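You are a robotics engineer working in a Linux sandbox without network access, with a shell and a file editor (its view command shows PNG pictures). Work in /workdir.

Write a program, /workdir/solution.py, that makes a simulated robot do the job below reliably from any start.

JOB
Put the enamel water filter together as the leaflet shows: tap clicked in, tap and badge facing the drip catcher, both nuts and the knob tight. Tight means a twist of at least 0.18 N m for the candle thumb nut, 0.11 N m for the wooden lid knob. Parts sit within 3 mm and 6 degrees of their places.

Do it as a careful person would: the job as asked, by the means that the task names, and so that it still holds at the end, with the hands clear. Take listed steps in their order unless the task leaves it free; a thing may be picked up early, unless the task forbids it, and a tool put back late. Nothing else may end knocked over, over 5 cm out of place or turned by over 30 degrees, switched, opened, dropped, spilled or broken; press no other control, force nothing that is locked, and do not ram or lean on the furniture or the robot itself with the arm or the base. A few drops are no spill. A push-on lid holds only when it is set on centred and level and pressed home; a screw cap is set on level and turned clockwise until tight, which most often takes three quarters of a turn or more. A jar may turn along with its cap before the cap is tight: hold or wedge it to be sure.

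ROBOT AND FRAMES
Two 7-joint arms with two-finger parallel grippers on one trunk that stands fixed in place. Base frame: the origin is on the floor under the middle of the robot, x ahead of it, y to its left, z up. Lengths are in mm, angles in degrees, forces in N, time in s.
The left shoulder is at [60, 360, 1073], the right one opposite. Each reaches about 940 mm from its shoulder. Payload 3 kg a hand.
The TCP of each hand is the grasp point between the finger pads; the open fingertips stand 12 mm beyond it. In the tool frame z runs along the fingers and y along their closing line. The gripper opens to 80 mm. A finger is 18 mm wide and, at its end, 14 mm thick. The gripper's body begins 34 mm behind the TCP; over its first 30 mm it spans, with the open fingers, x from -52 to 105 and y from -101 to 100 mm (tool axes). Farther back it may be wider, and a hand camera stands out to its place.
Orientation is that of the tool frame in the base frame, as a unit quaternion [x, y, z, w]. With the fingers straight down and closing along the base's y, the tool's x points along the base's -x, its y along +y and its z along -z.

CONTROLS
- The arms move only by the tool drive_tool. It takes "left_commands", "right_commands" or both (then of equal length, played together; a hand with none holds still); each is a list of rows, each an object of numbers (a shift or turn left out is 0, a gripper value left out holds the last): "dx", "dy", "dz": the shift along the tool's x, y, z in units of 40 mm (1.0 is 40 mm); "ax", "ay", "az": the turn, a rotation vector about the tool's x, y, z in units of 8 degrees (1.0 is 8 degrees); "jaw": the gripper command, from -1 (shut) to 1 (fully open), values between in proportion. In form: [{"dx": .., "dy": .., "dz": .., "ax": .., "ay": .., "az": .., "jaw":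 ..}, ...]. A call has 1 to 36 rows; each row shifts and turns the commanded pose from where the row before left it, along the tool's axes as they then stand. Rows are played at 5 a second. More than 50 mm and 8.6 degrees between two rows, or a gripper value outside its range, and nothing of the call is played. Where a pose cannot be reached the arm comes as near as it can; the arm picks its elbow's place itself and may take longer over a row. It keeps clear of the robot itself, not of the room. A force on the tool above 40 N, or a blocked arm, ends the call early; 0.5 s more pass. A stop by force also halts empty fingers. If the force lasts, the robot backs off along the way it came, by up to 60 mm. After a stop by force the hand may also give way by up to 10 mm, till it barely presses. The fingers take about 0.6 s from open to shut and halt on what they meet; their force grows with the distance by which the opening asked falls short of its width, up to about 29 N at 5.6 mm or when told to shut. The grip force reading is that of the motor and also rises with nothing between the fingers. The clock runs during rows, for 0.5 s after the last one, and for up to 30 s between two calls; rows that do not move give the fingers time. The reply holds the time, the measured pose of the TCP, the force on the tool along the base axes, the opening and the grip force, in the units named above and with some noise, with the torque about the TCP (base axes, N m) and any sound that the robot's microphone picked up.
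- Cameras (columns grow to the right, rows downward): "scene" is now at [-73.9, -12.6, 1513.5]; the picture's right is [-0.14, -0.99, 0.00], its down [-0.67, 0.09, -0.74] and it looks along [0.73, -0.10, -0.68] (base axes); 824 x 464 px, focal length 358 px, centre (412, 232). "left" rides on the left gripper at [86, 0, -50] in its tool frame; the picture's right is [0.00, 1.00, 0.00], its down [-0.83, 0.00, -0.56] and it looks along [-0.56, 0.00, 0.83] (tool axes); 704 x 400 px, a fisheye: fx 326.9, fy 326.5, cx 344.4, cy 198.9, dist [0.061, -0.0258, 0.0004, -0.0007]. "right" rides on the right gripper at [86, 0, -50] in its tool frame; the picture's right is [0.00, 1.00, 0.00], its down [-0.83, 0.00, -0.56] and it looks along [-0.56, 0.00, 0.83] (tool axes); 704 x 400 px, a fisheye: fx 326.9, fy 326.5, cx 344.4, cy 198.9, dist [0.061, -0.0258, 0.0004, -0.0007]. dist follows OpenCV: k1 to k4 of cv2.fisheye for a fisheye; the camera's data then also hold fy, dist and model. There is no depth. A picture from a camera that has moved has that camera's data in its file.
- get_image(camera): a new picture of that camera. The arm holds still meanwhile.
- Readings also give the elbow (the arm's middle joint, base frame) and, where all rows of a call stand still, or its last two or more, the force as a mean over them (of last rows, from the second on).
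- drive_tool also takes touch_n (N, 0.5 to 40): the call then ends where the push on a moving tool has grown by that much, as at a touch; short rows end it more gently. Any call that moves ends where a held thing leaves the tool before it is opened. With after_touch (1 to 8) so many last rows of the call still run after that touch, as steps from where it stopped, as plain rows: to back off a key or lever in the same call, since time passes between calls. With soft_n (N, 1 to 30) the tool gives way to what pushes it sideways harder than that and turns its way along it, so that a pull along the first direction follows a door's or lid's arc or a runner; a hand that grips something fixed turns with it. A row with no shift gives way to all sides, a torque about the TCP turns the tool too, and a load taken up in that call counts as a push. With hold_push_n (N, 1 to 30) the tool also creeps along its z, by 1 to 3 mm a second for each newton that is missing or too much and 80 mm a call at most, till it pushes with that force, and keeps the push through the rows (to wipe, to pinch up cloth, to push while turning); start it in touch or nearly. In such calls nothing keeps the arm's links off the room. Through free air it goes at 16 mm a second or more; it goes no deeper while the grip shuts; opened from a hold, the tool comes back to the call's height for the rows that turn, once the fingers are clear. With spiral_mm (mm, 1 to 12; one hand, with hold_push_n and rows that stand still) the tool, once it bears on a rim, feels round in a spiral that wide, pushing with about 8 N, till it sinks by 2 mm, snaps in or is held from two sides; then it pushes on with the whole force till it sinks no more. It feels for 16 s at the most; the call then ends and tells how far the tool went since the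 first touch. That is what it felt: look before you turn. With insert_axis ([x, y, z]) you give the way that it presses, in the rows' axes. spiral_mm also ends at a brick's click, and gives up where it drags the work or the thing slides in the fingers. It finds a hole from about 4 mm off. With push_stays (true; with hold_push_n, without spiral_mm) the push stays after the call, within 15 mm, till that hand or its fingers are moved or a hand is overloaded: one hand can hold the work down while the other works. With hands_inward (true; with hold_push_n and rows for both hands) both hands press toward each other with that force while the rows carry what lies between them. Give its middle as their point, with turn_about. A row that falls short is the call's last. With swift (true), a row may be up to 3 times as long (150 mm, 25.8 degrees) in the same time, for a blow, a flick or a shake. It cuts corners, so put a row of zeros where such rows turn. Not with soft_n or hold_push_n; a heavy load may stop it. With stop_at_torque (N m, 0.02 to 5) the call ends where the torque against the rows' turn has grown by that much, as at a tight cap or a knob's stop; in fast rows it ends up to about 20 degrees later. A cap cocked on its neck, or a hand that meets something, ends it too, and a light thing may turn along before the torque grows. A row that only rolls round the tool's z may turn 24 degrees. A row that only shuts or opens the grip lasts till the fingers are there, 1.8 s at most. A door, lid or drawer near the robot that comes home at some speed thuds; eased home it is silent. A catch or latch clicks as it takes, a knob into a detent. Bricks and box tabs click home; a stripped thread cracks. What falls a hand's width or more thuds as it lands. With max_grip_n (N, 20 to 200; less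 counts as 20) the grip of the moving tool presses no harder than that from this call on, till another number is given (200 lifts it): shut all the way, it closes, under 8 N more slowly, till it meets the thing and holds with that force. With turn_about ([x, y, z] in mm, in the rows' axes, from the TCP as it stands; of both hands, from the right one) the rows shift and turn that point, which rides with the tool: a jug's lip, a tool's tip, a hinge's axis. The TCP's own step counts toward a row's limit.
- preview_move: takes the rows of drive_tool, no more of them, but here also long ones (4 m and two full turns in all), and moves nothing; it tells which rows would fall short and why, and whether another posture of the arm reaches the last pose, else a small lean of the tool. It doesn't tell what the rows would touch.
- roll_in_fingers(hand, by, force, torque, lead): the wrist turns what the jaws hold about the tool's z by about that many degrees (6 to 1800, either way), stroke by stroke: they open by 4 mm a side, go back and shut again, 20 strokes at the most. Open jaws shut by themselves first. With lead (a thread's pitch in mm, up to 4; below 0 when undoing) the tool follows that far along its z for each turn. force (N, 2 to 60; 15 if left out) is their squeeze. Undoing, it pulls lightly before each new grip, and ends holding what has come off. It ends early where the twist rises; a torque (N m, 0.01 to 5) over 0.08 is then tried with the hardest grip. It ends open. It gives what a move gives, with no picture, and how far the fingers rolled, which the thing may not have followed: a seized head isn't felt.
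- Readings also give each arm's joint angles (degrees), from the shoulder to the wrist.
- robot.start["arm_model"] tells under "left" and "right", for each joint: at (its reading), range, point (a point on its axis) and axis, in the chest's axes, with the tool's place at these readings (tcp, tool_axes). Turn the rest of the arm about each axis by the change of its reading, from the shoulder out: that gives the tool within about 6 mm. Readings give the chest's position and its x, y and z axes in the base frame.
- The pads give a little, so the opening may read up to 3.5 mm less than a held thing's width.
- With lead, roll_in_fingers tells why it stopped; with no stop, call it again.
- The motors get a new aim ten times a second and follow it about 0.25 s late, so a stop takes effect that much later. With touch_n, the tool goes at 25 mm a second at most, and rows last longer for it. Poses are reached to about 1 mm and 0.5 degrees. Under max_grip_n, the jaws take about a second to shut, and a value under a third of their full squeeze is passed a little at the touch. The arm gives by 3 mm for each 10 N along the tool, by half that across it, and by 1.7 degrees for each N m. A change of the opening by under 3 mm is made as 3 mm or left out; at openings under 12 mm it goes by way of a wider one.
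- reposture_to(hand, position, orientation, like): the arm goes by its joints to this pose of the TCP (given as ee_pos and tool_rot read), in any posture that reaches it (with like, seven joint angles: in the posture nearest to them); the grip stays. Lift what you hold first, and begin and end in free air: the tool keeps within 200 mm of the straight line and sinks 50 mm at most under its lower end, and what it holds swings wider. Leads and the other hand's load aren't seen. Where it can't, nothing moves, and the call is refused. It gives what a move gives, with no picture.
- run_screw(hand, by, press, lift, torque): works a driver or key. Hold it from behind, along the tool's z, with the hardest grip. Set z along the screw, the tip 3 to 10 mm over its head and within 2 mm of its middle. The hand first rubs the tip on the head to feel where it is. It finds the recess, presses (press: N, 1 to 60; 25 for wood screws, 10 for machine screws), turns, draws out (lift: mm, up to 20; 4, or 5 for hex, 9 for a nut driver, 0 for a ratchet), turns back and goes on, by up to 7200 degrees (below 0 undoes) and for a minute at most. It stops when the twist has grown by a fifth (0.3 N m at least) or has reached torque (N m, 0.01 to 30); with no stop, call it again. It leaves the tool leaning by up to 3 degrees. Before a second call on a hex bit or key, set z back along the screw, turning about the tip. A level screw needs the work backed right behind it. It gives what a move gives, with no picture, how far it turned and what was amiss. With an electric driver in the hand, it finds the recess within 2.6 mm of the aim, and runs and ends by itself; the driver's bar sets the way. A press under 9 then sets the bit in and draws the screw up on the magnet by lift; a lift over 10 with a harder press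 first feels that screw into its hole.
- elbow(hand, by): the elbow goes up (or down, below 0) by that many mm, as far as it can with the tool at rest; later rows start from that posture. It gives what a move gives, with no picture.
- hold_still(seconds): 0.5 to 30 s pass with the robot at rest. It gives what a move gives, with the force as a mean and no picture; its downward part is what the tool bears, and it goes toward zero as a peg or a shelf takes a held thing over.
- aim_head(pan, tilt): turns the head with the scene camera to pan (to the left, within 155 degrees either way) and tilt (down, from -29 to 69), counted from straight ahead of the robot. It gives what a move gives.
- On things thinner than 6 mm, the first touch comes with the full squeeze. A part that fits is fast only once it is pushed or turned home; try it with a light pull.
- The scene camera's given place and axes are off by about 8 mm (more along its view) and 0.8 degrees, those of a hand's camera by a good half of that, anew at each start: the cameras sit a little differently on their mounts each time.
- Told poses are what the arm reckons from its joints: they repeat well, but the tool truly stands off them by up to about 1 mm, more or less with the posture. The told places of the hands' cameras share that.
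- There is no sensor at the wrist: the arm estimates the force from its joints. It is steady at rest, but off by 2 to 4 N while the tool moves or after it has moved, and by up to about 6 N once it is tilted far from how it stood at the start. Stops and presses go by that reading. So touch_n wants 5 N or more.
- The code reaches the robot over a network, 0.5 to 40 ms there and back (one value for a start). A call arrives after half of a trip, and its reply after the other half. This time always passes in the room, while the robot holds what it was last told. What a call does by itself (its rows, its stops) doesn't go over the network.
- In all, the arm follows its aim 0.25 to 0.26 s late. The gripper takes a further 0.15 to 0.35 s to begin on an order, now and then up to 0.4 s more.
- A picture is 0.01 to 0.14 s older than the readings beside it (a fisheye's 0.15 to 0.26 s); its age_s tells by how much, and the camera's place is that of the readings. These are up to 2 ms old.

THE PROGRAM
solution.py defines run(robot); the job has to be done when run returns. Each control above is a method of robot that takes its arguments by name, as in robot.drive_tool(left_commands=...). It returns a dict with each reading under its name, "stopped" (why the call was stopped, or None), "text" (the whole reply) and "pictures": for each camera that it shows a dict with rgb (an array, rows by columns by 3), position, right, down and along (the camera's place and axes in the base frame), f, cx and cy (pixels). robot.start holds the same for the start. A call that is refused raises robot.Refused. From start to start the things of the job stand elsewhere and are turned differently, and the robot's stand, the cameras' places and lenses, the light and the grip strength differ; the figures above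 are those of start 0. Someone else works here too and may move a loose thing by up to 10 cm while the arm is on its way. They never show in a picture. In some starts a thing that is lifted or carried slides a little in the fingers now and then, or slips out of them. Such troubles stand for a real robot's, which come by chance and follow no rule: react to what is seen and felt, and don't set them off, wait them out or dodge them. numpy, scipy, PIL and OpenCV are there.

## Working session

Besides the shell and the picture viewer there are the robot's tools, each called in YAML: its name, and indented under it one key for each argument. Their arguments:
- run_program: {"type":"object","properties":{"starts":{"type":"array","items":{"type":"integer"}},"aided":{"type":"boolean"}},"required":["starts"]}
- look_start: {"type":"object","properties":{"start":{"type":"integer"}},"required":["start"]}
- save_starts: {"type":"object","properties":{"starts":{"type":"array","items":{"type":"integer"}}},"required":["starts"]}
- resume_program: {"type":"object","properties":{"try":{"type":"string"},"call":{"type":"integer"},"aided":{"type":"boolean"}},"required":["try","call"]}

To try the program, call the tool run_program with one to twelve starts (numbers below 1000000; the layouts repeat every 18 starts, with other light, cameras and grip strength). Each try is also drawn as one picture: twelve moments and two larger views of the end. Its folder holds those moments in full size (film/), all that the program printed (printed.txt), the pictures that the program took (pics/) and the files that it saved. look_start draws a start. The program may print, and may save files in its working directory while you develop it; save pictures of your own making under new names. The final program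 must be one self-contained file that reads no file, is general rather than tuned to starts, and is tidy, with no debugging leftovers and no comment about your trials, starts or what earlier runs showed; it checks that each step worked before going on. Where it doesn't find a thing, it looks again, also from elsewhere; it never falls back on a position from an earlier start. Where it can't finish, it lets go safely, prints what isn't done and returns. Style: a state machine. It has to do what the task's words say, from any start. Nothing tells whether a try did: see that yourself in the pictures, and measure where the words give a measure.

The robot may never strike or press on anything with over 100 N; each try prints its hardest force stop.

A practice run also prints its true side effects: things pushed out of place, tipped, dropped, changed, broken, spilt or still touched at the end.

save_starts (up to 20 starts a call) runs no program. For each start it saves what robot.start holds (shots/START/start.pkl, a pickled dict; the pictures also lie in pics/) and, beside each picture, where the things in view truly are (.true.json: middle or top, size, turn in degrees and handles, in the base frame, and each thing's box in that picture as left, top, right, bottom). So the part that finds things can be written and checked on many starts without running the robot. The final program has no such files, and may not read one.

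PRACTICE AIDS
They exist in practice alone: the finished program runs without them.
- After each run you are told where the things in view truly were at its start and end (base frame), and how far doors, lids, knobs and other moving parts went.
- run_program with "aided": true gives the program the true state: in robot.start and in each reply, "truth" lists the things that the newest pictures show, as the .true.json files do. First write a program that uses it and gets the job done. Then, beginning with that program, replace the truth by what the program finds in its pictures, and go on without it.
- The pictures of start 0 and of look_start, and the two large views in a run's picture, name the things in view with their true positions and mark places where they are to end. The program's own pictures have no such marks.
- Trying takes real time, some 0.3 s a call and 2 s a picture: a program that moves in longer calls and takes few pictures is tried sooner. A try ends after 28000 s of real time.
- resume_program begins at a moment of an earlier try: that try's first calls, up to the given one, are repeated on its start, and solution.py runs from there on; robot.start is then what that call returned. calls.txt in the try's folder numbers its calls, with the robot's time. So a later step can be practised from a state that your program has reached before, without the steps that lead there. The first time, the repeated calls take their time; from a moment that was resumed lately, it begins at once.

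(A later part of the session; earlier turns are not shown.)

```bash
cd /workdir; cat src/f_plan.py src/e_arm.py
```

```text
# ---------------------------------------------------------------- planning

Plan = collections.namedtuple("Plan", "cost arm grip goal")
LEAFLETS_X = 1005.0
STAND_X = 662.0
HOVER = 60.0


def spins(pose):
    return [pose @ Pose.level(0 * Z, yaw) for yaw in range(0, 360, 15)]


class Planner:
    """Chooses ways, grips and places that keep the arms clear of the scene."""

    def __init__(self, scene, arms):
        self.scene, self.arms = scene, arms

    def gaps(self, arm, poses, opening, but=(), loaded=False):
        """For each pose, how near the arm (with its load, if loaded) comes to anything."""
        spheres = np.array([arm.body(pose, opening) for pose in poses])
        gaps = np.minimum(LEAFLETS_X - spheres[..., 0], spheres[..., 2] - TABLE)
        gaps[:, :2 * len(FINGER)] = np.inf
        if loaded:
            cloud = np.array([(pose @ arm.hold)(arm.load.kind.cloud) for pose in poses])
            spheres = np.hstack([spheres, np.pad(cloud, ((0, 0), (0, 0), (0, 1)))])
            gaps = np.hstack([gaps, np.full(cloud.shape[:2], np.inf)])
        centres, radii = spheres[..., :3], spheres[..., 3]
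        for part in self.scene.known(*but):
            near = np.linalg.norm((centres - part.pose.p)[..., :2], axis=-1) < part.kind.radius + radii + 40
            if near.any():
                gaps[near] = np.minimum(gaps[near], part.distance(centres[near]))
        return (gaps - radii).min(1)

    def route(self, arm, target):
        """The waypoints of a short and roomy way to the target, or None."""
        start = arm.aim

        def exits(pose, z):
            inward = unit(at_height(arm.shoulder - pose.p, 0))
            return [Pose(at_height(pose.p + pull * inward, z), pose.R) for pull in (0, 60, 130)]

        def length(way):
            return sum(a.distance_to(b) for a, b in zip([start, *way], way))

        ways, low = [[target]], max(start.p[2], target.p[2])
        for z in (low, low + 15, *range(int(low) + 40, 1170, 50)):
            for first, last in itertools.product(exits(start, z), exits(target, z)):
                middle = arm.between(first, last, 1e3, 1e3)[0]
                detour = Pose([540, (first.p[1] + last.p[1]) / 2, z], middle.R)
                ways += [[first, last, target], [first, detour, last, target]]
        first_gap, last_gap = self.gaps(arm, [start, target], arm.opening, [arm.load], bool(arm.load))
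        least = min(3.0, first_gap - 0.5, max(last_gap - 0.5, 0))
        best_cost, best = np.inf, None
        for way in sorted(ways, key=length):
            if length(way) > best_cost:
                break
            poses = [pose for a, b in zip([start, *way], way) for pose in arm.between(a, b, 20, 10)]
            strain = max(arm.strain(pose) for pose in poses[len(way) > 1:])
            if strain < np.inf:
                gaps = self.gaps(arm, poses, arm.opening, [arm.load], bool(arm.load))
                cost = length(way) + 30 * strain + 4 * np.maximum(30 - gaps, 0).sum()
                if gaps.min() > least and cost < best_cost:
                    best_cost, best = cost, way
        return best

    def effort(self, arm, pose, rise, opening, but):
        """How awkward it is to come down by rise to a pose: 0 at best, inf if it cannot be done."""
        strain = max(arm.strain(pose), arm.strain(pose.shifted(Z * rise)))
        if strain == np.inf:
            return strain
        gap = self.gaps(arm, [pose.shifted(Z * rise * s) for s in (0, 0.3, 0.65, 1)], opening, but).min()
        lean = np.linalg.norm(hand_angles(pose)[1])
        return strain + 20 / gap + lean / 20 if gap > 1.5 else np.inf

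    def transfer(self, part, goals, hover_z, grips=None, arms=None, start=None):
        """The easiest Plan that takes the part (from start) to one of the goals (cost, pose), or None."""
        kind, start = part.kind, start or part.pose
        picks = [(self.effort(arm, start @ grip, HOVER, kind.gape, self.scene.under(part)), arm, grip)
                 for arm in arms or self.arms for grip in grips or kind.grips]
        best, efforts = Plan(np.inf, None, None, None), {}
        for cost, arm, grip in sorted(picks, key=lambda pick: pick[0]):
            for extra, goal in goals:
                if cost + extra < best.cost:
                    pose = goal @ grip
                    key = (arm, *np.round(pose.p, 1), *np.round(pose.R.ravel(), 2))
                    if key not in efforts:
                        efforts[key] = self.effort(arm, pose, hover_z - goal.p[2], kind.width + 12, (part,))
                    if cost + extra + efforts[key] < best.cost:
                        best = Plan(cost + extra + efforts[key], arm, grip, goal)
        return best if best.arm else None

    def sweep(self, target):
        """The poses that the stand passes on its way to a target."""
        start = self.scene.stand.pose
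        return [Pose.level(start.p + s * (target.p - start.p), start.yaw + s * wrap(target.yaw - start.yaw))
                for s in np.linspace(0.2, 1, 5)]

    def can_take(self, part, limit=np.inf):
        """Whether some hand gets at a part with less than that effort."""
        return any(self.effort(arm, part.pose @ grip, HOVER, part.kind.gape, self.scene.under(part)) < limit
                   for grip in part.kind.grips for arm in self.arms)

    def shut_in(self, part, target):
        """Whether the filter, standing at the target and built up to this part, keeps the hands from it."""
        if part.kind is REST or part.gap(STAND, target) > 130:
            return False
        future = self.scene.copy()
        future.stand.pose = target
        for pot in (future.tank, future.chamber)[:{CATCHER: 0, TANK: 0, TAP: 1, CHAMBER: 1}.get(part.kind, 2)]:
            pot.set(pot.goal, True)
        return not Planner(future, self.arms).can_take(future.parts[self.scene.parts.index(part)], 6)

    def in_way(self, target):
        """The loose parts that the stand would hit on its way to a target, or shut in there."""
        stand = self.scene.stand

        def hit(part):
            least = min(14, part.gap(STAND, stand.pose) - 1)
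            return any(part.gap(STAND, pose) < least for pose in self.sweep(target))

        return [part for part in self.scene.known(stand)
                if hit(part) or (self.shut_in(part, target) and self.can_take(part))]

    def stand_target(self):
        """Where both hands reach all of the filter, with the fewest parts to be moved aside."""
        scene = self.scene
        side = 0.2 * np.mean([part.pose.p[1] for part in scene.known() if part.kind.radius < 30])
        burdens, cornered = {TAP: 100, REST: 100, LID: 5, TANK: 5, CHAMBER: 5}, not self.can_take(scene.catcher)
        best_cost, best = np.inf, None
        for cost, y, yaw in sorted((((y - side) / 45) ** 2 + abs(yaw) / 15, y, yaw)
                                   for y in range(-140, 141, 10) for yaw in (-6, 0, 6)):
            if cost < best_cost:
                target = Pose.level([STAND_X, y, TABLE], yaw)
                cost += sum(burdens.get(part.kind, 1) for part in self.in_way(target))
                cost += 50 * (cornered and self.shut_in(scene.catcher, target))
                if cost < best_cost:
                    best_cost, best = cost, target
        return best

    def spots(self, part, target, arms):
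        """Goals (cost, pose) on the bare table, off the stand's way, that these arms reach well."""
        scene, kind = self.scene, part.kind
        cells = GRID[::6, ::6].reshape(-1, 3)
        room = CELL * ndimage.distance_transform_edt(np.pad(scene.bare, 1))[1:-1:6, 1:-1:6].ravel() + 20
        for other in scene.known(part):
            room = np.minimum(room, other.distance(cells + Z * 10) - other.kind.height / 6)
        for pose in self.sweep(target):
            room = np.minimum(room, STAND.distance(pose, cells + Z * 10))
        room = np.minimum(room, np.linalg.norm((cells - target(SEAT))[:, :2], axis=1) - 130) - kind.radius
        costs = 80 / np.clip(room, 1, 80) + np.linalg.norm(cells - part.pose.p, axis=1) / 400
        goals = []
        for arm in arms:
            span = np.linalg.norm((cells - arm.shoulder)[:, :2], axis=1)
            usable = (room > 20) & (span > 520) & (span < 740) & (np.abs(cells[:, 1]) < 550 - kind.radius)
            for _ in range(4):
                if usable.any():
                    k = np.where(usable, costs, np.inf).argmin()
                    goals += [(costs[k], pose) for pose in spins(Pose.level(cells[k], part.pose.yaw))]
                    usable &= np.linalg.norm(cells - cells[k], axis=1) > 60
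        return goals


# ---------------------------------------------------------------- arms

FAST, CARRY, SLOW, CREEP, FEEL = 230.0, 120.0, 50.0, 15.0, 5.0
MAX_ROLL = 152.0
GIVE = 0.6

# The gripper as spheres (x, y, z, radius) in the tool frame; a finger's y counts from its pad.
FINGER = np.array([[x, y, z, r] for x in (-2.5, 2.5) for y, z, r in ((7, 5, 7), (9, -7, 8.5))] + [[0, 16, -21, 13]])
PALM = np.array([[x, y, -47, 13] for x in (-13, 0, 13) for y in range(-88, 89, 16)]
                + [[0, y, z, 28] for y in (-76, -38, 0, 38, 76) for z in (-70, -98)]
                + [[-38, 0, -54, 18], [-38, 0, -76, 18], [50, 0, -86, 14], [88, 0, -54, 18], [90, 0, -72, 20]]
                + [[0, -60, -133, 34], [0, 0, -130, 48], [0, 0, -170, 50], [0, 0, -215, 58]])
# The forearm as spheres (share of the way from wrist to elbow, offset to the left, radius).
FOREARM = np.array([[0, 0, 60], [0, 75, 60], [0.2, 75, 55], [0.2, 10, 45], [0.4, 50, 60], [0.6, 10, 68], [0.8, 0, 68]])


class Arm:
    """One arm: its readings, its reach and bulk, what it holds, and its moves in base coordinates."""

    def __init__(self, robot, side):
        self.robot, self.side, self.sign = robot, side, 1 if side == "left" else -1
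        self.shoulder = np.array([60.0, 360.0 * self.sign, 1073.0])
        self.home = hand([580, 500 * self.sign, 1090], 0)
        self.lens, self.sounds = Lens(), ""
        self.load = self.hold = self.first_hold = self.way_out = None
        self.read(robot.start)
        self.aim = self.pose

    def read(self, reply):
        def value(name):
            return np.array(reply[f"{self.side}_{name}"], float)
        self.pose = Pose(value("ee_pos"), Rotation.from_quat(value("tool_rot")).as_matrix())
        self.opening, self.force, self.torque = float(value("opening")), value("ft_force"), value("ft_torque")
        self.joints, self.stopped = value("joint angles"), reply["stopped"]
        self.sounds += "".join(line for line in reply["text"].splitlines() if line.startswith("heard"))

    def mid_yaw(self, point):
        """The hand's yaw at that point with the wrist's last joint in the middle of its range."""
        return azimuth(point - self.shoulder) - 45 * self.sign

    def roll(self, pose):
        return wrap(hand_angles(pose)[0] - self.mid_yaw(pose.p))

    def wrist(self, pose):
        """Where the forearm ends."""
        fingers = pose.R[:, 2]
        centre = pose.p - 207 * fingers
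        span = centre - self.shoulder
        return centre - 88 * unit(span - (span @ fingers) * fingers)

    def stretch(self, pose):
        """Distance from the shoulder to the wrist; the straight arm spans 719 mm."""
        return float(np.linalg.norm(self.wrist(pose) - self.shoulder))

    def strain(self, pose):
        """How near a pose is to the ends of the arm's range: 0 well within, inf beyond."""
        stretch = self.stretch(pose)
        if not 340 < stretch < 706:
            return np.inf
        roll = abs(self.roll(pose))
        if roll > MAX_ROLL:
            return np.inf
        return max(stretch - 670, 0) / 15 + max(450 - stretch, 0) / 30 + max(roll - 110, 0) / 30

    def body(self, pose, opening):
        """Spheres that fill the fingers, the hand and the forearm at a pose."""
        finger = FINGER + [0, opening / 2, 0, 0]
        spheres = np.vstack([finger, finger * [1, -1, 1, 1], PALM])
        wrist = self.wrist(pose)
        span = min(self.stretch(pose), 718)
        back, along = unit(self.shoulder - wrist), (span ** 2 + 393 ** 2 - 326 ** 2) / (2 * span)
        forearm = along * back + np.sqrt(max(393 ** 2 - along ** 2, 0)) * unit(Z - back[2] * back)
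        fingers = pose.R[:, 2]
        left = unit(np.cross(fingers, forearm))
        wrist = pose.p - 207 * fingers + 88 * np.cross(left, fingers)
        return np.vstack([np.c_[pose(spheres[:, :3]), spheres[:, 3]],
                          np.c_[wrist + FOREARM[:, :2] @ [forearm, left], FOREARM[:, 2]]])

    def between(self, start, end, step, swing):
        """Poses on the straight way to end, at most step mm and swing degrees apart.

        The hand turns the way round that keeps the wrist within its range.
        """
        (_, lean0), (_, lean1) = hand_angles(start), hand_angles(end)
        yaw0, yaw1 = (self.mid_yaw(pose.p) + self.roll(pose) for pose in (start, end))
        angle = np.hypot(yaw1 - yaw0, np.linalg.norm(lean1 - lean0))
        count = int(max(start.distance_to(end) / step, angle / swing)) + 1
        return [hand(start.p + s * (end.p - start.p), yaw0 + s * (yaw1 - yaw0), lean0 + s * (lean1 - lean0))
                for s in np.arange(1, count + 1) / count]

    def play(self, rows, **options):
        """Plays rows; tells whether they ran to their end."""
        for k in range(0, len(rows), 36):
            self.read(self.robot.drive_tool(**{f"{self.side}_commands": rows[k:k + 36]}, **options))
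            if self.stopped:
                self.aim = self.pose
                return False
        return True

    def move(self, *targets, speed=FAST, **options):
        """Goes straight from target to target; tells whether it got to the last."""
        rows, last = [], self.aim
        for target in targets:
            for pose in self.between(last, target, speed / 5, np.clip(speed / 20, 1, 8)):
                step = last.inverse() @ pose
                values = np.r_[step.p / 40, Rotation.from_matrix(step.R).as_rotvec(degrees=True) / 8]
                rows.append(dict(zip(("dx", "dy", "dz", "ax", "ay", "az"), map(float, values))))
                last = pose
            rows.append({})
        if self.play(rows, **options):
            self.aim = last
            if self.pose.distance_to(last) < 12 and self.pose.angle_to(last) < 5:
                return True
            self.aim = self.pose
        return False

    def settle(self, target):
        """Goes to a target close by and takes out what is left between it and the measured pose."""
        self.move(target, speed=SLOW)
        for _ in range(3):
            if self.stopped or self.pose.distance_to(target) < 0.35:
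                break
            self.aim = Pose(target.p - 0.7 * (target.p - self.pose.p), self.pose.R)
            self.move(target, speed=SLOW)

    def press(self, rows, force, **options):
        """Plays rows while the tool pushes with that force, for which its aim stays ahead of it."""
        through = self.play(rows, hold_push_n=force, **options)
        if through:
            self.aim = self.pose @ Pose(Z * GIVE * force)
        return through

    def jaws(self, opening):
        self.play([{"jaw": float(np.clip(opening / 40 - 1, -1, 1))}, {}, {}])

    def grips(self, kind):
        return self.opening > 1.5 and abs(self.opening - kind.width) < 4

    def rest(self):
        self.read(self.robot.hold_still(seconds=0.5))

    def unwind(self):
        """Brings the elbow back over the arm if it has wandered to a side."""
        if abs(self.joints[2]) > 30:
            orientation = Rotation.from_matrix(self.aim.R).as_quat().tolist()
            with contextlib.suppress(self.robot.Refused):
                self.read(self.robot.reposture_to(hand=self.side, position=self.aim.p.tolist(),
                                                  orientation=orientation, like=[0, 20, 0, 100, 0, 60, 0]))
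            self.aim = self.pose

    def look(self):
        self.rest()
        picture = self.robot.get_image(camera=self.side)["pictures"][self.side]
        return View(picture, self.lens, self.pose, self.opening)
```

```bash
cd /workdir; cat src/c_parts.py src/d_find.py
```

```text
# ---------------------------------------------------------------- the parts

DOWN = np.diag([-1.0, 1.0, -1.0])
RIM_RADIUS, POT_HEIGHT, ROD_OFFSET, ROD_TOP = 83.6, 120.0, 39.0, 108.0
SEAT, FRAME = np.array([42.8, 0, 66.0]), np.array([-102.7, 0, 14.0])
STEM_HEIGHT, SOCKET_MOUTH = 34.2, 104.4
POT_WALL = (0 * Z, 83.0, 116.0)
HUNG = (1, 1, 3, 3, 2, 1)


def hand(p, yaw, lean=(0, 0, 0)):
    """A tool pose with the fingers down, then swung by |lean| degrees toward lean.

    At yaw 0 the fingers close along the base's y and the camera looks along its x.
    """
    return Pose(p, turn(np.cross(lean, Z)) @ turn(Z, yaw) @ DOWN)


def hand_angles(pose):
    """The yaw and lean of hand() for a tool pose."""
    fingers = pose.R[:, 2]
    lean = unit(at_height(fingers, 0)) * np.degrees(np.arctan2(flat(fingers), -fingers[2]))
    return azimuth((turn(np.cross(Z, lean)) @ pose.R @ DOWN)[:, 0]), lean


def pinch(p, yaw, lean=0.0):
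    """A tool pose whose fingers close along a level line."""
    return hand(p, yaw, lean * heading(yaw))


def outside(*excess):
    """Signed distance to a solid, from the excess over each of its bounds."""
    excess = np.stack(excess)
    return np.linalg.norm(np.maximum(excess, 0), axis=0) + np.minimum(excess.max(0), 0)


class Drum:
    """An upright cylinder or tube."""

    def __init__(self, radius, low, high, bore=-1e3, x=0.0, y=0.0):
        self.radius, self.low, self.high, self.bore, self.centre = radius, low, high, bore, [x, y, 0]

    def distance(self, points):
        r, z = np.linalg.norm((points - self.centre)[:, :2], axis=1), points[:, 2]
        return outside(np.maximum(r - self.radius, self.bore - r), np.maximum(self.low - z, z - self.high))

    def cloud(self):
        ring = heading(np.linspace(0, 360, 8 + int(self.radius / 4), endpoint=False)) * self.radius
        heights = np.linspace(self.low, self.high, 2 + int((self.high - self.low) / 40))
        core = Z * heights.mean() + X * max(self.bore + self.radius, 0) / 2
        return np.vstack([ring + Z * z for z in heights] + [core]) + self.centre


class Block:
    def __init__(self, low, high):
        self.low, self.high = np.array(low, float), np.array(high, float)

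    def distance(self, points):
        return outside(*np.maximum(self.low - points, points - self.high).T)

    def cloud(self):
        spans = [np.linspace(a, b, 2 + int((b - a) / 30)) for a, b in zip(self.low, self.high)]
        return np.array([*itertools.product(*spans), (self.low + self.high) / 2])


def annulus(inner, outer, centre=0.0):
    return lambda x, y: (np.hypot(x - centre, y) >= inner) & (np.hypot(x - centre, y) <= outer)


def oblong(half_x, half_y, hole=(0, 0), centre=0.0):
    return lambda x, y: ((np.abs(x - centre) <= half_x) & (np.abs(y) <= half_y)
                         & ((np.abs(x - centre) >= hole[0]) | (np.abs(y) >= hole[1])))


class Kind:
    """What all parts of one kind share. Its frame has the origin under the part's middle.

    patches (colour, height, weight, region) tell how it looks from afar, at each of yaws; shape
    holds its edges and solids its bulk. grips are tool poses on it and width is what the jaws read
    there. mark holds the edges that tell a pot's yaw, held those that show from a grip, and seat
    those by which the next part is aimed. play is how far it may slide and swing in the fingers.
    """

    def __init__(self, name, shape, solids, patches=(), yaws=(0,), grips=(), width=0.0,
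                 mark=None, held=None, seat=None, play=(0.6, 0.3, 3, 1, 1, 0.3)):
        self.name, self.shape, self.solids, self.patches = name, shape, solids, patches
        self.yaws, self.grips, self.width = yaws, grips, width
        self.mark, self.held, self.seat, self.play = mark, held or shape, seat or shape, play
        self.cloud = np.vstack([solid.cloud() for solid in solids])
        self.radius, self.height = np.linalg.norm(self.cloud[:, :2], axis=1).max(), self.cloud[:, 2].max()
        self.round = len(yaws) == 1
        self.spread = SLIDE if self.round else SLIDE_TURN
        self.gape = min(width + 26, 70)

    def distance(self, pose, points):
        local = pose.inverse()(points)
        return np.min([solid.distance(local) for solid in self.solids], 0)


def round_grips(height, leans):
    return [pinch(Z * max(height, 13.5 + abs(lean) / 12), yaw, lean)
            for yaw in range(0, 360, 15) for lean in leans]


def puck_kind(name, radius, height, hole, colour, width, grip_height):
    shape = Shape((0 * Z, radius - 1.5, height - 1)).rim(radius, height, 1, colour, 1.3).rim(radius, 0, -1, colour, 1.3)
    if hole:
        shape.ring(hole, height, -1, colour, count=12)
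    patches = [(colour, height, 1, annulus(hole + 2, radius - 2)), (colour, height / 2, -1, annulus(25, 31))]
    return Kind(name, shape, [Drum(radius, 0, height)], patches, width=width, play=(0.4, 0.3, 3, 0, 0, 0),
                grips=round_grips(grip_height, (0, 20, -20, -35, -50)))


def candle_kind():
    shape = Shape((0 * Z, 21, 69)).rim(22.75, 72, 1, BLUE, 1).rim(22.75, 66, -1, BLUE, 1).rim(22.75, 0, -1, BLUE, 1)
    patches = [(BLUE, 72, 1, annulus(12, 21)), (BLUE, 69, -1, annulus(29, 35))]
    return Kind("filter candle", shape.ring(4.75, 72, -1, BLUE, count=12), [Drum(22.75, 0, 72)], patches,
                grips=round_grips(68, (0, 20, -20, 35, -35, -50)), width=42.7)


def pot_kind(name, foot, mark, extras, tips=Shape()):
    wall = (Z * (foot + 1), 84.3, 114 - foot)
    shape = Shape(wall).ring(83.65, 118.15, 1, DARK, 1.87, 60).ring(83.65, 118.15, -1, DARK, 1.87, 60)
    held = Shape(POT_WALL).join(shape).rod(Z * 20, Z * 85, 84.7, TEAL, step=8).rim(84.5, foot, -1, TEAL, count=150)
    patches = [(DARK, 118, 1.3, annulus(81.5, 85.8)), (DARK, 118, -1, annulus(66, 76))]
    grips = [pinch(heading(side) * RIM_RADIUS + Z * height, side + way, lean)
             for side in range(0, 360, 15) for way in (90, -90)
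             for lean, height in ((0, 100), (15, 102), (-15, 102), (30, 109), (-30, 109))]
    solids = [Drum(85.5, 0, POT_HEIGHT, 80), Drum(50, 0, 14)] + extras
    return Kind(name, shape, solids, patches, grips=grips, width=3.8, mark=mark, held=held,
                seat=Shape(wall).join(shape).join(tips), play=HUNG)


def tank_kind():
    socket = Shape().ring(12.9, SOCKET_MOUTH, 1, ANY, count=24).ring(8.8, SOCKET_MOUTH, -1, ANY, count=24)
    socket.rod(Z * 89, Z * 103, 12.9, ANY, step=2)
    mark = Shape(POT_WALL).join(socket, Pose(Z * STEM_HEIGHT, turn(Y, -90)))
    return pot_kind("tank", 1.8, mark, [Block([-SOCKET_MOUTH, -13, 21], [-85, 13, 47])])


def badge_shape():
    around = np.radians(np.arange(0, 360, 9))
    out = heading(180 + 15.8 * np.cos(around))
    return Shape(POT_WALL).loop(out * 85.4 + np.outer(67.7 + 11.3 * np.sin(around), Z), out, PALE)


def chamber_kind():
    rods = Shape()
    for y in (ROD_OFFSET, -ROD_OFFSET):
        rods.rod([0, y, 60], [0, y, ROD_TOP - 1], 3.9, ANY, step=4)
    solids = [Drum(4, 0, ROD_TOP, y=y) for y in (ROD_OFFSET, -ROD_OFFSET)]
    return pot_kind("top chamber", 11, badge_shape().join(rods), solids, rods)


def lid_kind():
    shape = Shape((Z * 9, 84, 3)).ring(85.2, 10, 1, TEAL, count=90)
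    patches = [(TEAL, 14, 1.1, annulus(30, 80)), (TEAL, 10, -1, annulus(95, 105))]
    solids = [Drum(87, 0, 14), Drum(55, 0, 23), Drum(12, 0, 39), Drum(4, 0, 51)]
    return Kind("lid", shape, solids, patches, width=23.5, play=HUNG,
                grips=round_grips(40, (0, 10, 20, -10, -20, -30)))


def stand_kind():
    shape = Shape((at_height(SEAT, 55), 95, 16))
    shape.box([-142.5, -100.3, 0], [142.5, 100.3, 14.5], WOOD, 5, step=8, skip=[(0, 1)])
    seat = Shape().rim(97.2, 73.8, 1, WOOD, 1.4, 64).ring(90.5, 73.8, -1, LIGHT, count=48)
    shape.join(seat, Pose(at_height(SEAT, 0)))
    solids = [Block([-142.5, -100, 0], [142.5, 100, 14]), Drum(97.3, 54, 74, 87, x=SEAT[0]),
              Drum(88, 14, 66, x=SEAT[0])]
    for side in (1, -1):
        y, (front, back) = side * 46.8, FRAME[0] + np.array([-26.5, 26.5])
        shape.mark([front, y, 20.5], [back, y, 20.5], Z, -side * Y, LIGHT, step=6)
        for x, inward in ((front, X), (back, -X)):
            shape.mark([x, y, 20.5], [x, side * 15, 20.5], Z, inward, LIGHT, step=6)
    patches = [(WOOD, 14, 0.5, oblong(138, 96)), (WOOD, 72, 0.6, annulus(0, 93, SEAT[0])),
               (WOOD, 7, -1.2, oblong(82, 124, (66, 108), -85))]
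    grips = [pinch([-114, 0, 27.5], yaw) for yaw in (0, 180)]
    return Kind("stand", shape, solids, patches, range(-40, 41, 8), grips, 26)


def catcher_kind():
    shape = Shape(*[(Y * y + Z, 23, 20) for y in (-21, 0, 21)])
    shape.box([-24.8, -44.8, 0], [24.8, 44.8, 21.8], DARK, 2.8)
    corners = np.array([[21, 41, 22], [-21, 41, 22], [-21, -41, 22], [21, -41, 22]])
    for a, b, outward in zip(corners, np.roll(corners, -1, 0), (Y, -X, -Y, X)):
        shape.mark(a, b, Z, outward, LIGHT, step=5)
    patches = [(DARK, 11, 1.2, oblong(28, 48)), (DARK, 11, -1.2, oblong(46, 66, (37, 57)))]
    grips = [pinch([0, y, 25], yaw, lean) for y in (30, 0, -30) for yaw in (90, -90) for lean in (0, 20, -20, -35)]
    return Kind("drip catcher", shape, [Block([-25, -45, 0], [25, 45, 22])], patches, range(0, 180, 15),
                grips=grips, width=49.2)


def tap_kind():
    """The tap's origin lies where the table is under it as it lies on its rest, stem along x."""
    stem = Shape().rod(Z * 13, Z * 26, 6.8, ANY, step=2).rim(6.8, 27.7, 1, ANY, 2, count=16)
    shape = Shape(([-20.5, 0, 45], 5.5, 29), ([-19.5, 0, 26], 9.5, 17), ([0, 0, 26], 9.5, 17))
    shape.box([-30, -11.3, 25], [11.3, 11.3, 44.4], ANY, 1.5, step=3, skip=[(2, 0)])
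    shape.mark([-30, -8, 28], [-30, 8, 28], -X, -Z, ANY, step=2)
    shape.box([-24.5, -5.7, 49], [-16.4, 5.7, 75.1], DARK, 3.2, step=1.5, skip=[(2, 0)])
    shape.join(stem, Pose(Z * STEM_HEIGHT, turn(Y, 90)))
    patches = [(WOOD, 10, 1.0, oblong(24, 22, centre=-9)), (WOOD, 10, -1, annulus(50, 58, -9)),
               (DARK, 66, 0.5, annulus(0, 5, -20.5))]
    solids = [Block([-30, -12, 9], [11, 12, 45]), Block([-25, -6, 45], [-16, 6, 75]),
              Block([11, -7, 27], [28, 7, 41])]
    return Kind("tap", shape, solids, patches, range(0, 360, 15), width=23.8,
                grips=[pinch([-13, 0, 43.5], 0, lean) for lean in (20, 25, 30)])


def open_pads():
    """The edges of the black finger pads, in the frame of a fully open hand."""
    shape = Shape()
    for side in (np.array([1, 1, 1]), np.array([1, -1, 1])):
        for a, b, face, outward in (([8.7, 49.5, -4.1], [8.7, 49.4, 7.9], X, Y),
                                    ([-7.3, 48.55, -5.65], [6.7, 48.55, -5.65], -Z, Y),
                                    ([8.7, 42, 9.45], [8.7, 48, 9.45], X, Z),
                                    ([-9.3, 42, -5.5], [-9.3, 47, -5.5], -Z, -X)):
            shape.mark(side * a, side * b, face, side * outward, DARK, step=2)
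    return shape


PADS, BADGE = open_pads(), badge_shape()
STAND, CATCHER, TANK, TAP = stand_kind(), catcher_kind(), tank_kind(), tap_kind()
CHAMBER, CANDLE, LID = chamber_kind(), candle_kind(), lid_kind()
SEAL = puck_kind("candle seal", 16, 10, 4.5, RED, 28.6, 13.5)
NUT = puck_kind("thumb nut", 15, 14, 4.15, BLUE, 28.7, 16)
KNOB = puck_kind("lid knob", 15.8, 22, 0, WOOD, 31, 17)
REST = Kind("tap rest", Shape(), [Block([-33, -22, 0], [15, 22, 24])])


class Part:
    """One part: where it is, where it last stood on the table, and its place on the part that takes it.

    Once it is placed, it follows that part.
    """

    def __init__(self, kind, base=None, place=None):
        self.kind, self.base, self.place = kind, base, place
        self.placed, self._pose, self.source = False, None, None

    @property
    def pose(self):
        return self.base.pose @ self._pose if self.placed else self._pose

    @pose.setter
    def pose(self, pose):
        self._pose = self.base.pose.inverse() @ pose if self.placed else pose

    def set(self, pose, placed):
        self.placed = placed
        self.pose = pose

    def stands_on(self, other):
        return self.placed and (self.base is other or self.base.stands_on(other))

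    @property
    def goal(self):
        return self.base.pose @ self.place

    def distance(self, points):
        return self.kind.distance(self.pose, points)

    def gap(self, kind, pose):
        """The least distance to a part of that kind at that pose."""
        apart = flat(pose.p - self.pose.p) - kind.radius - self.kind.radius
        if apart > 80:
            return apart
        return min(self.distance(pose(kind.cloud)).min(), kind.distance(pose, self.pose(self.kind.cloud)).min())


# ---------------------------------------------------------------- finding parts

@functools.cache
def stencil(region, yaw):
    """A patch's region, turned by yaw, as a filter that takes the mean over it."""
    x, y = np.meshgrid(*[np.arange(-70, 71) * CELL] * 2, indexing="ij")
    c, s, _ = heading(yaw)
    inside = region(c * x + s * y, c * y - s * x)
    reach = np.abs(np.argwhere(inside) - 70).max()
    return (inside / inside.sum())[70 - reach:71 + reach, 70 - reach:71 + reach].astype(np.float32)


def guesses(kind, view, count):
    """The poses on the table at which the kind's colour patches suit a view best."""
    planes = [(weight * view.overhead(colour, height), region) for colour, height, weight, region in kind.patches]
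    scores = np.array([sum(cv2.filter2D(plane, -1, stencil(region, yaw), borderType=cv2.BORDER_CONSTANT)
                           for plane, region in planes) for yaw in kind.yaws])
    for _ in range(count):
        k, i, j = np.unravel_index(scores.argmax(), scores.shape)
        if scores[k, i, j] < 0.35:
            return
        yield Pose.level(GRID[i, j], kind.yaws[k])
        near = int(np.clip(kind.radius / 2, 15, 40) / CELL)
        alike = np.abs(wrap(np.array(kind.yaws) - kind.yaws[k])) < 20
        scores[alike, max(i - near, 0):i + near + 1, max(j - near, 0):j + near + 1] = 0


def find_mark(kind, pose, views, screens):
    """Fits a pot's yaw by its mark. Where none shows, the mark is taken to be on the hidden side."""
    yaws = np.arange(0, 360, 4)
    poses = [Pose.level(pose.p, yaw) for yaw in yaws]
    matches = [[Match(kind.mark, p, view, 4, screens) for view in views] for p in poses]
    merits = np.array([sum(len(m.points) - 0.5 * m.expected for m in each) for each in matches])
    merits += 0.1 * ndimage.gaussian_filter1d(merits, 8, mode="wrap")
    peaks = np.flatnonzero(merits == ndimage.maximum_filter1d(merits, 5, mode="wrap"))
    fits = [fit(kind.mark, poses[k], views, (1, 1, 0, 0, 0, 5), (5, 3, 2), screens)
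            for k in peaks[np.argsort(-merits[peaks])][:5]]
    best = max(fits, key=lambda found: found.merit)
    best.pose = Pose.level(pose.p, best.pose.yaw)
    return best


def landmarks(views):
    """Sightings (part, view, its pose in that view alone) of the plainest parts, each seen often.

    A sighting's height is free, as the camera may be nearer or farther than it is told to be.
    """
    sightings = []
    for kind in (TANK, LID, STAND, CANDLE, SEAL, NUT, KNOB):
        seen = {}
        for view in views:
            for guess in guesses(kind, view, 3):
                found = fit(kind.shape, guess, [view], np.add(kind.spread, [0, 0, 8, 0, 0, 0]), (10, 8, 6, 4, 2))
                if found.good and found.hits >= 20:
                    foot = Pose.level(view.on_plane(view.project(found.pose.p), TABLE), found.pose.yaw)
                    part = next((p for p in seen if p.pose.distance_to(foot) < 32), None) or Part(kind)
                    part.pose = part.pose or foot
                    seen.setdefault(part, {})[view] = found.pose
        sightings += [(part, *item) for part in seen if len(seen[part]) >= 3 for item in seen[part].items()]
    return sightings


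def calibrate(sightings):
    """Fits the cameras' mounts to the sightings and to the hands' own open pads.

    Each view may also be off a little by itself, as the told poses of an arm are.
    """
    parts = list({part: None for part, _, _ in sightings})
    views = list({view: None for _, view, _ in sightings})
    lenses = list({view.lens: None for view in views})
    blocks = {item: slice(6 * k, 6 * k + 6) for k, item in enumerate(lenses + parts + views)}
    spread = np.concatenate([[8, 8, 12, 1, 1, 1]] * len(lenses) + [[0.6] * 3 + [0.04] * 3] * len(views))
    spread = np.insert(spread, 6 * len(lenses), np.concatenate([part.kind.spread for part in parts]) + 1e-4)
    origins = {part: part.pose for part in parts} | {view: view.tool for view in views}
    values = np.zeros(len(spread))
    for lens in lenses:
        values[blocks[lens]] = lens.mount

    def equations(part, match):
        view, rows = match.view, np.zeros((len(match.points), len(values)))
        pose = part.pose if part else view.tool
        rows[:, blocks[view.lens]] = -(match.slopes(pose, view.pose.p).reshape(-1, 3) @ view.pose.R).reshape(-1, 6)
        if part:
            rows[:, blocks[part]] = match.slopes(pose, pose.p)
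            rows[:, blocks[view]] = -match.slopes(pose, view.tool.p)
        return np.c_[rows, match.errors(pose)]

    for reach in (None, 5, 3, 2):
        matches = [(part, Match(part.kind.shape, part.pose if reach else pose, view, reach or 2))
                   for part, view, pose in sightings]
        matches += [(None, Match(PADS, view.tool, view, 2 * reach)) for view in views if reach]
        for scale in (reach, reach / 3, 0.5) if reach else (30, 10, 4, 2, 1):
            rows = np.vstack([equations(part, match) for part, match in matches])
            values += robust_step(rows[:, :-1], rows[:, -1], scale, values, spread)
            for lens in lenses:
                lens.mount = values[blocks[lens]].copy()
            for part in parts:
                part.pose = origins[part].nudged(values[blocks[part]])
            for view in views:
                view.tool = origins[view].nudged(values[blocks[view]])


class Scene:
    """All parts as they were last seen, and where the table is bare."""

    def __init__(self):
        self.stand, self.rest = Part(STAND), Part(REST)
        self.catcher, self.tank = Part(CATCHER, self.stand, Pose(FRAME)), Part(TANK, self.stand, Pose(SEAT))
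        self.tap = Part(TAP, self.tank, Pose([-118.3, 0, 0]))
        self.chamber = Part(CHAMBER, self.tank, Pose(Z * 110))
        self.seals, self.candles = ([Part(kind, self.chamber, Pose([0, y, z])) for y in (ROD_OFFSET, -ROD_OFFSET)]
                                    for kind, z in ((SEAL, 14), (CANDLE, 24)))
        self.nuts = [Part(NUT, candle, Pose(Z * CANDLE.height)) for candle in self.candles]
        self.lid = Part(LID, self.chamber, Pose(Z * 113))
        self.knob = Part(KNOB, self.lid, Pose(Z * 40))
        self.parts = [self.tank, self.chamber, self.stand, self.lid, *self.candles, self.knob,
                      *self.nuts, *self.seals, self.catcher, self.tap]
        self.bare, self.calibrated = np.zeros(GRID.shape[:2], bool), False

    def known(self, *but):
        return [part for part in (*self.parts, self.rest) if part.pose and part not in but]

    def under(self, part):
        """What lies between the fingers as they take a part."""
        return (part, self.rest) if part is self.tap else (part,)

    def copy(self):
        scene = Scene()
        for ours, theirs in zip((*self.parts, self.rest), (*scene.parts, scene.rest)):
            theirs.pose = ours.pose
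        return scene

    def screens(self, *but):
        return [screen for part in self.known(*but) for screen in part.kind.shape.screens(part.pose)]

    def sight(self, part, views, shape=None, spread=None, frame=None):
        """Fits the part near its known pose. Its height may give a little, as the camera's is unsure."""
        spread = spread or (10, 10, 1.5, 0, 0, 0 if part.kind.round else 10)
        nearest = min(view.pose.distance_to(part.pose.shifted(Z * part.kind.height / 2)) for view in views)
        reach = float(np.clip(1800 / nearest, 6, 16))
        return fit(shape or part.kind.shape, part.pose, views, spread, (reach, reach / 2, 3, 2),
                   self.screens(part), frame)

    def follow(self, part, views, shape=None):
        """Brings the part's pose up to date if it is near where it was; tells whether it is."""
        found = self.sight(part, views, shape)
        if found.good:
            part.pose = Pose.level(at_height(found.pose.p, part.pose.p[2]), found.pose.yaw)
        return found.good

    def search(self, part, views, within=np.inf):
        """Seeks the part on the table where no other part is; tells whether it was found."""
        kind, others, screens = part.kind, self.known(part, self.rest), self.screens(part)

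        def possible(pose):
            return ((not part.pose or flat(pose.p - part.pose.p) < within)
                    and all(other.gap(kind, pose) > -4 for other in others if not other.stands_on(part)))

        starts = [guess for view in views for guess in guesses(kind, view, 4)]
        if self.tank.stands_on(part):
            starts = [part.pose.shifted([x, y, 0]) for x, y in itertools.product(range(-48, 49, 12), repeat=2)]
        tried, fits = [], []
        for guess in starts:
            if possible(guess) and not any(guess.distance_to(t) < 8 and guess.angle_to(t) < 10 for t in tried):
                tried.append(guess)
                fits.append(fit(kind.shape, guess, views, kind.spread, (10, 5, 3, 2), screens))
        best = max((f for f in fits if f.good and possible(f.pose)), key=lambda f: f.merit, default=None)
        if best:
            yaw = part.pose.yaw if kind.round and part.pose else best.pose.yaw
            part.set(Pose.level(best.pose.p, yaw), False)
        return bool(best)

    def notice(self, view, *but):
        """Seeks the loose parts that this view should show and does not."""
        for part in self.known(self.rest, *but):
            if not part.placed:
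                found = self.sight(part, [view])
                if found.expected >= 30 and found.support < 0.35:
                    self.search(part, [view], 130)

    def find_yaw(self, pot, views):
        """Sets a pot's yaw by its mark; tells whether the mark showed."""
        found = find_mark(pot.kind, pot.pose, views, self.screens(pot))
        pot.pose = found.pose
        return found.hits >= 20 and found.support > 0.5

    def follow_turn(self, pot, part, shape, views):
        """Brings a pot's yaw up to date by a shape on a part that turns with it; tells whether that showed."""
        axis, screens = Pose(pot.pose.p), self.screens(part)
        best = max((fit(shape, part.pose.nudged(np.r_[0 * Z, yaw * Z], axis), views, (1, 1, 1.5, 0, 0, 2),
                        (5, 3, 2), screens, axis) for yaw in range(-30, 31, 2)), key=lambda found: found.merit)
        shown = best.hits >= 20 and best.support > 0.45
        if shown:
            pot.pose = Pose.level(pot.pose.p, pot.pose.yaw + best.pose.yaw - part.pose.yaw)
        return shown

    def take_stock(self, views):
        """Finds all loose parts in a survey's views; gives those that did not show."""
        for _ in range(0 if self.calibrated else 2):
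            sightings = landmarks(views)
            if len(sightings) < 10:
                return self.parts
            calibrate(sightings)
        missing = [part for part in self.parts if not part.placed
                   and not (part.pose and self.follow(part, views)) and not self.search(part, views)]
        pots = [pot for pot in (self.tank, self.chamber) if not pot.placed and pot not in missing]
        if len(pots) == 2:
            poses = [pot.pose for pot in pots]
            poses.sort(key=lambda pose: max(find_mark(CHAMBER, pose, views, ()).merit, 0))
            self.tank.pose, self.chamber.pose = poses
        for pot in pots:
            self.find_yaw(pot, views)
        self.rest.pose = self.rest.pose or self.tap.pose
        self.bare = np.max([view.overhead(PALE, 0) for view in views], 0) > 0.5
        self.calibrated |= not missing
        return missing
```

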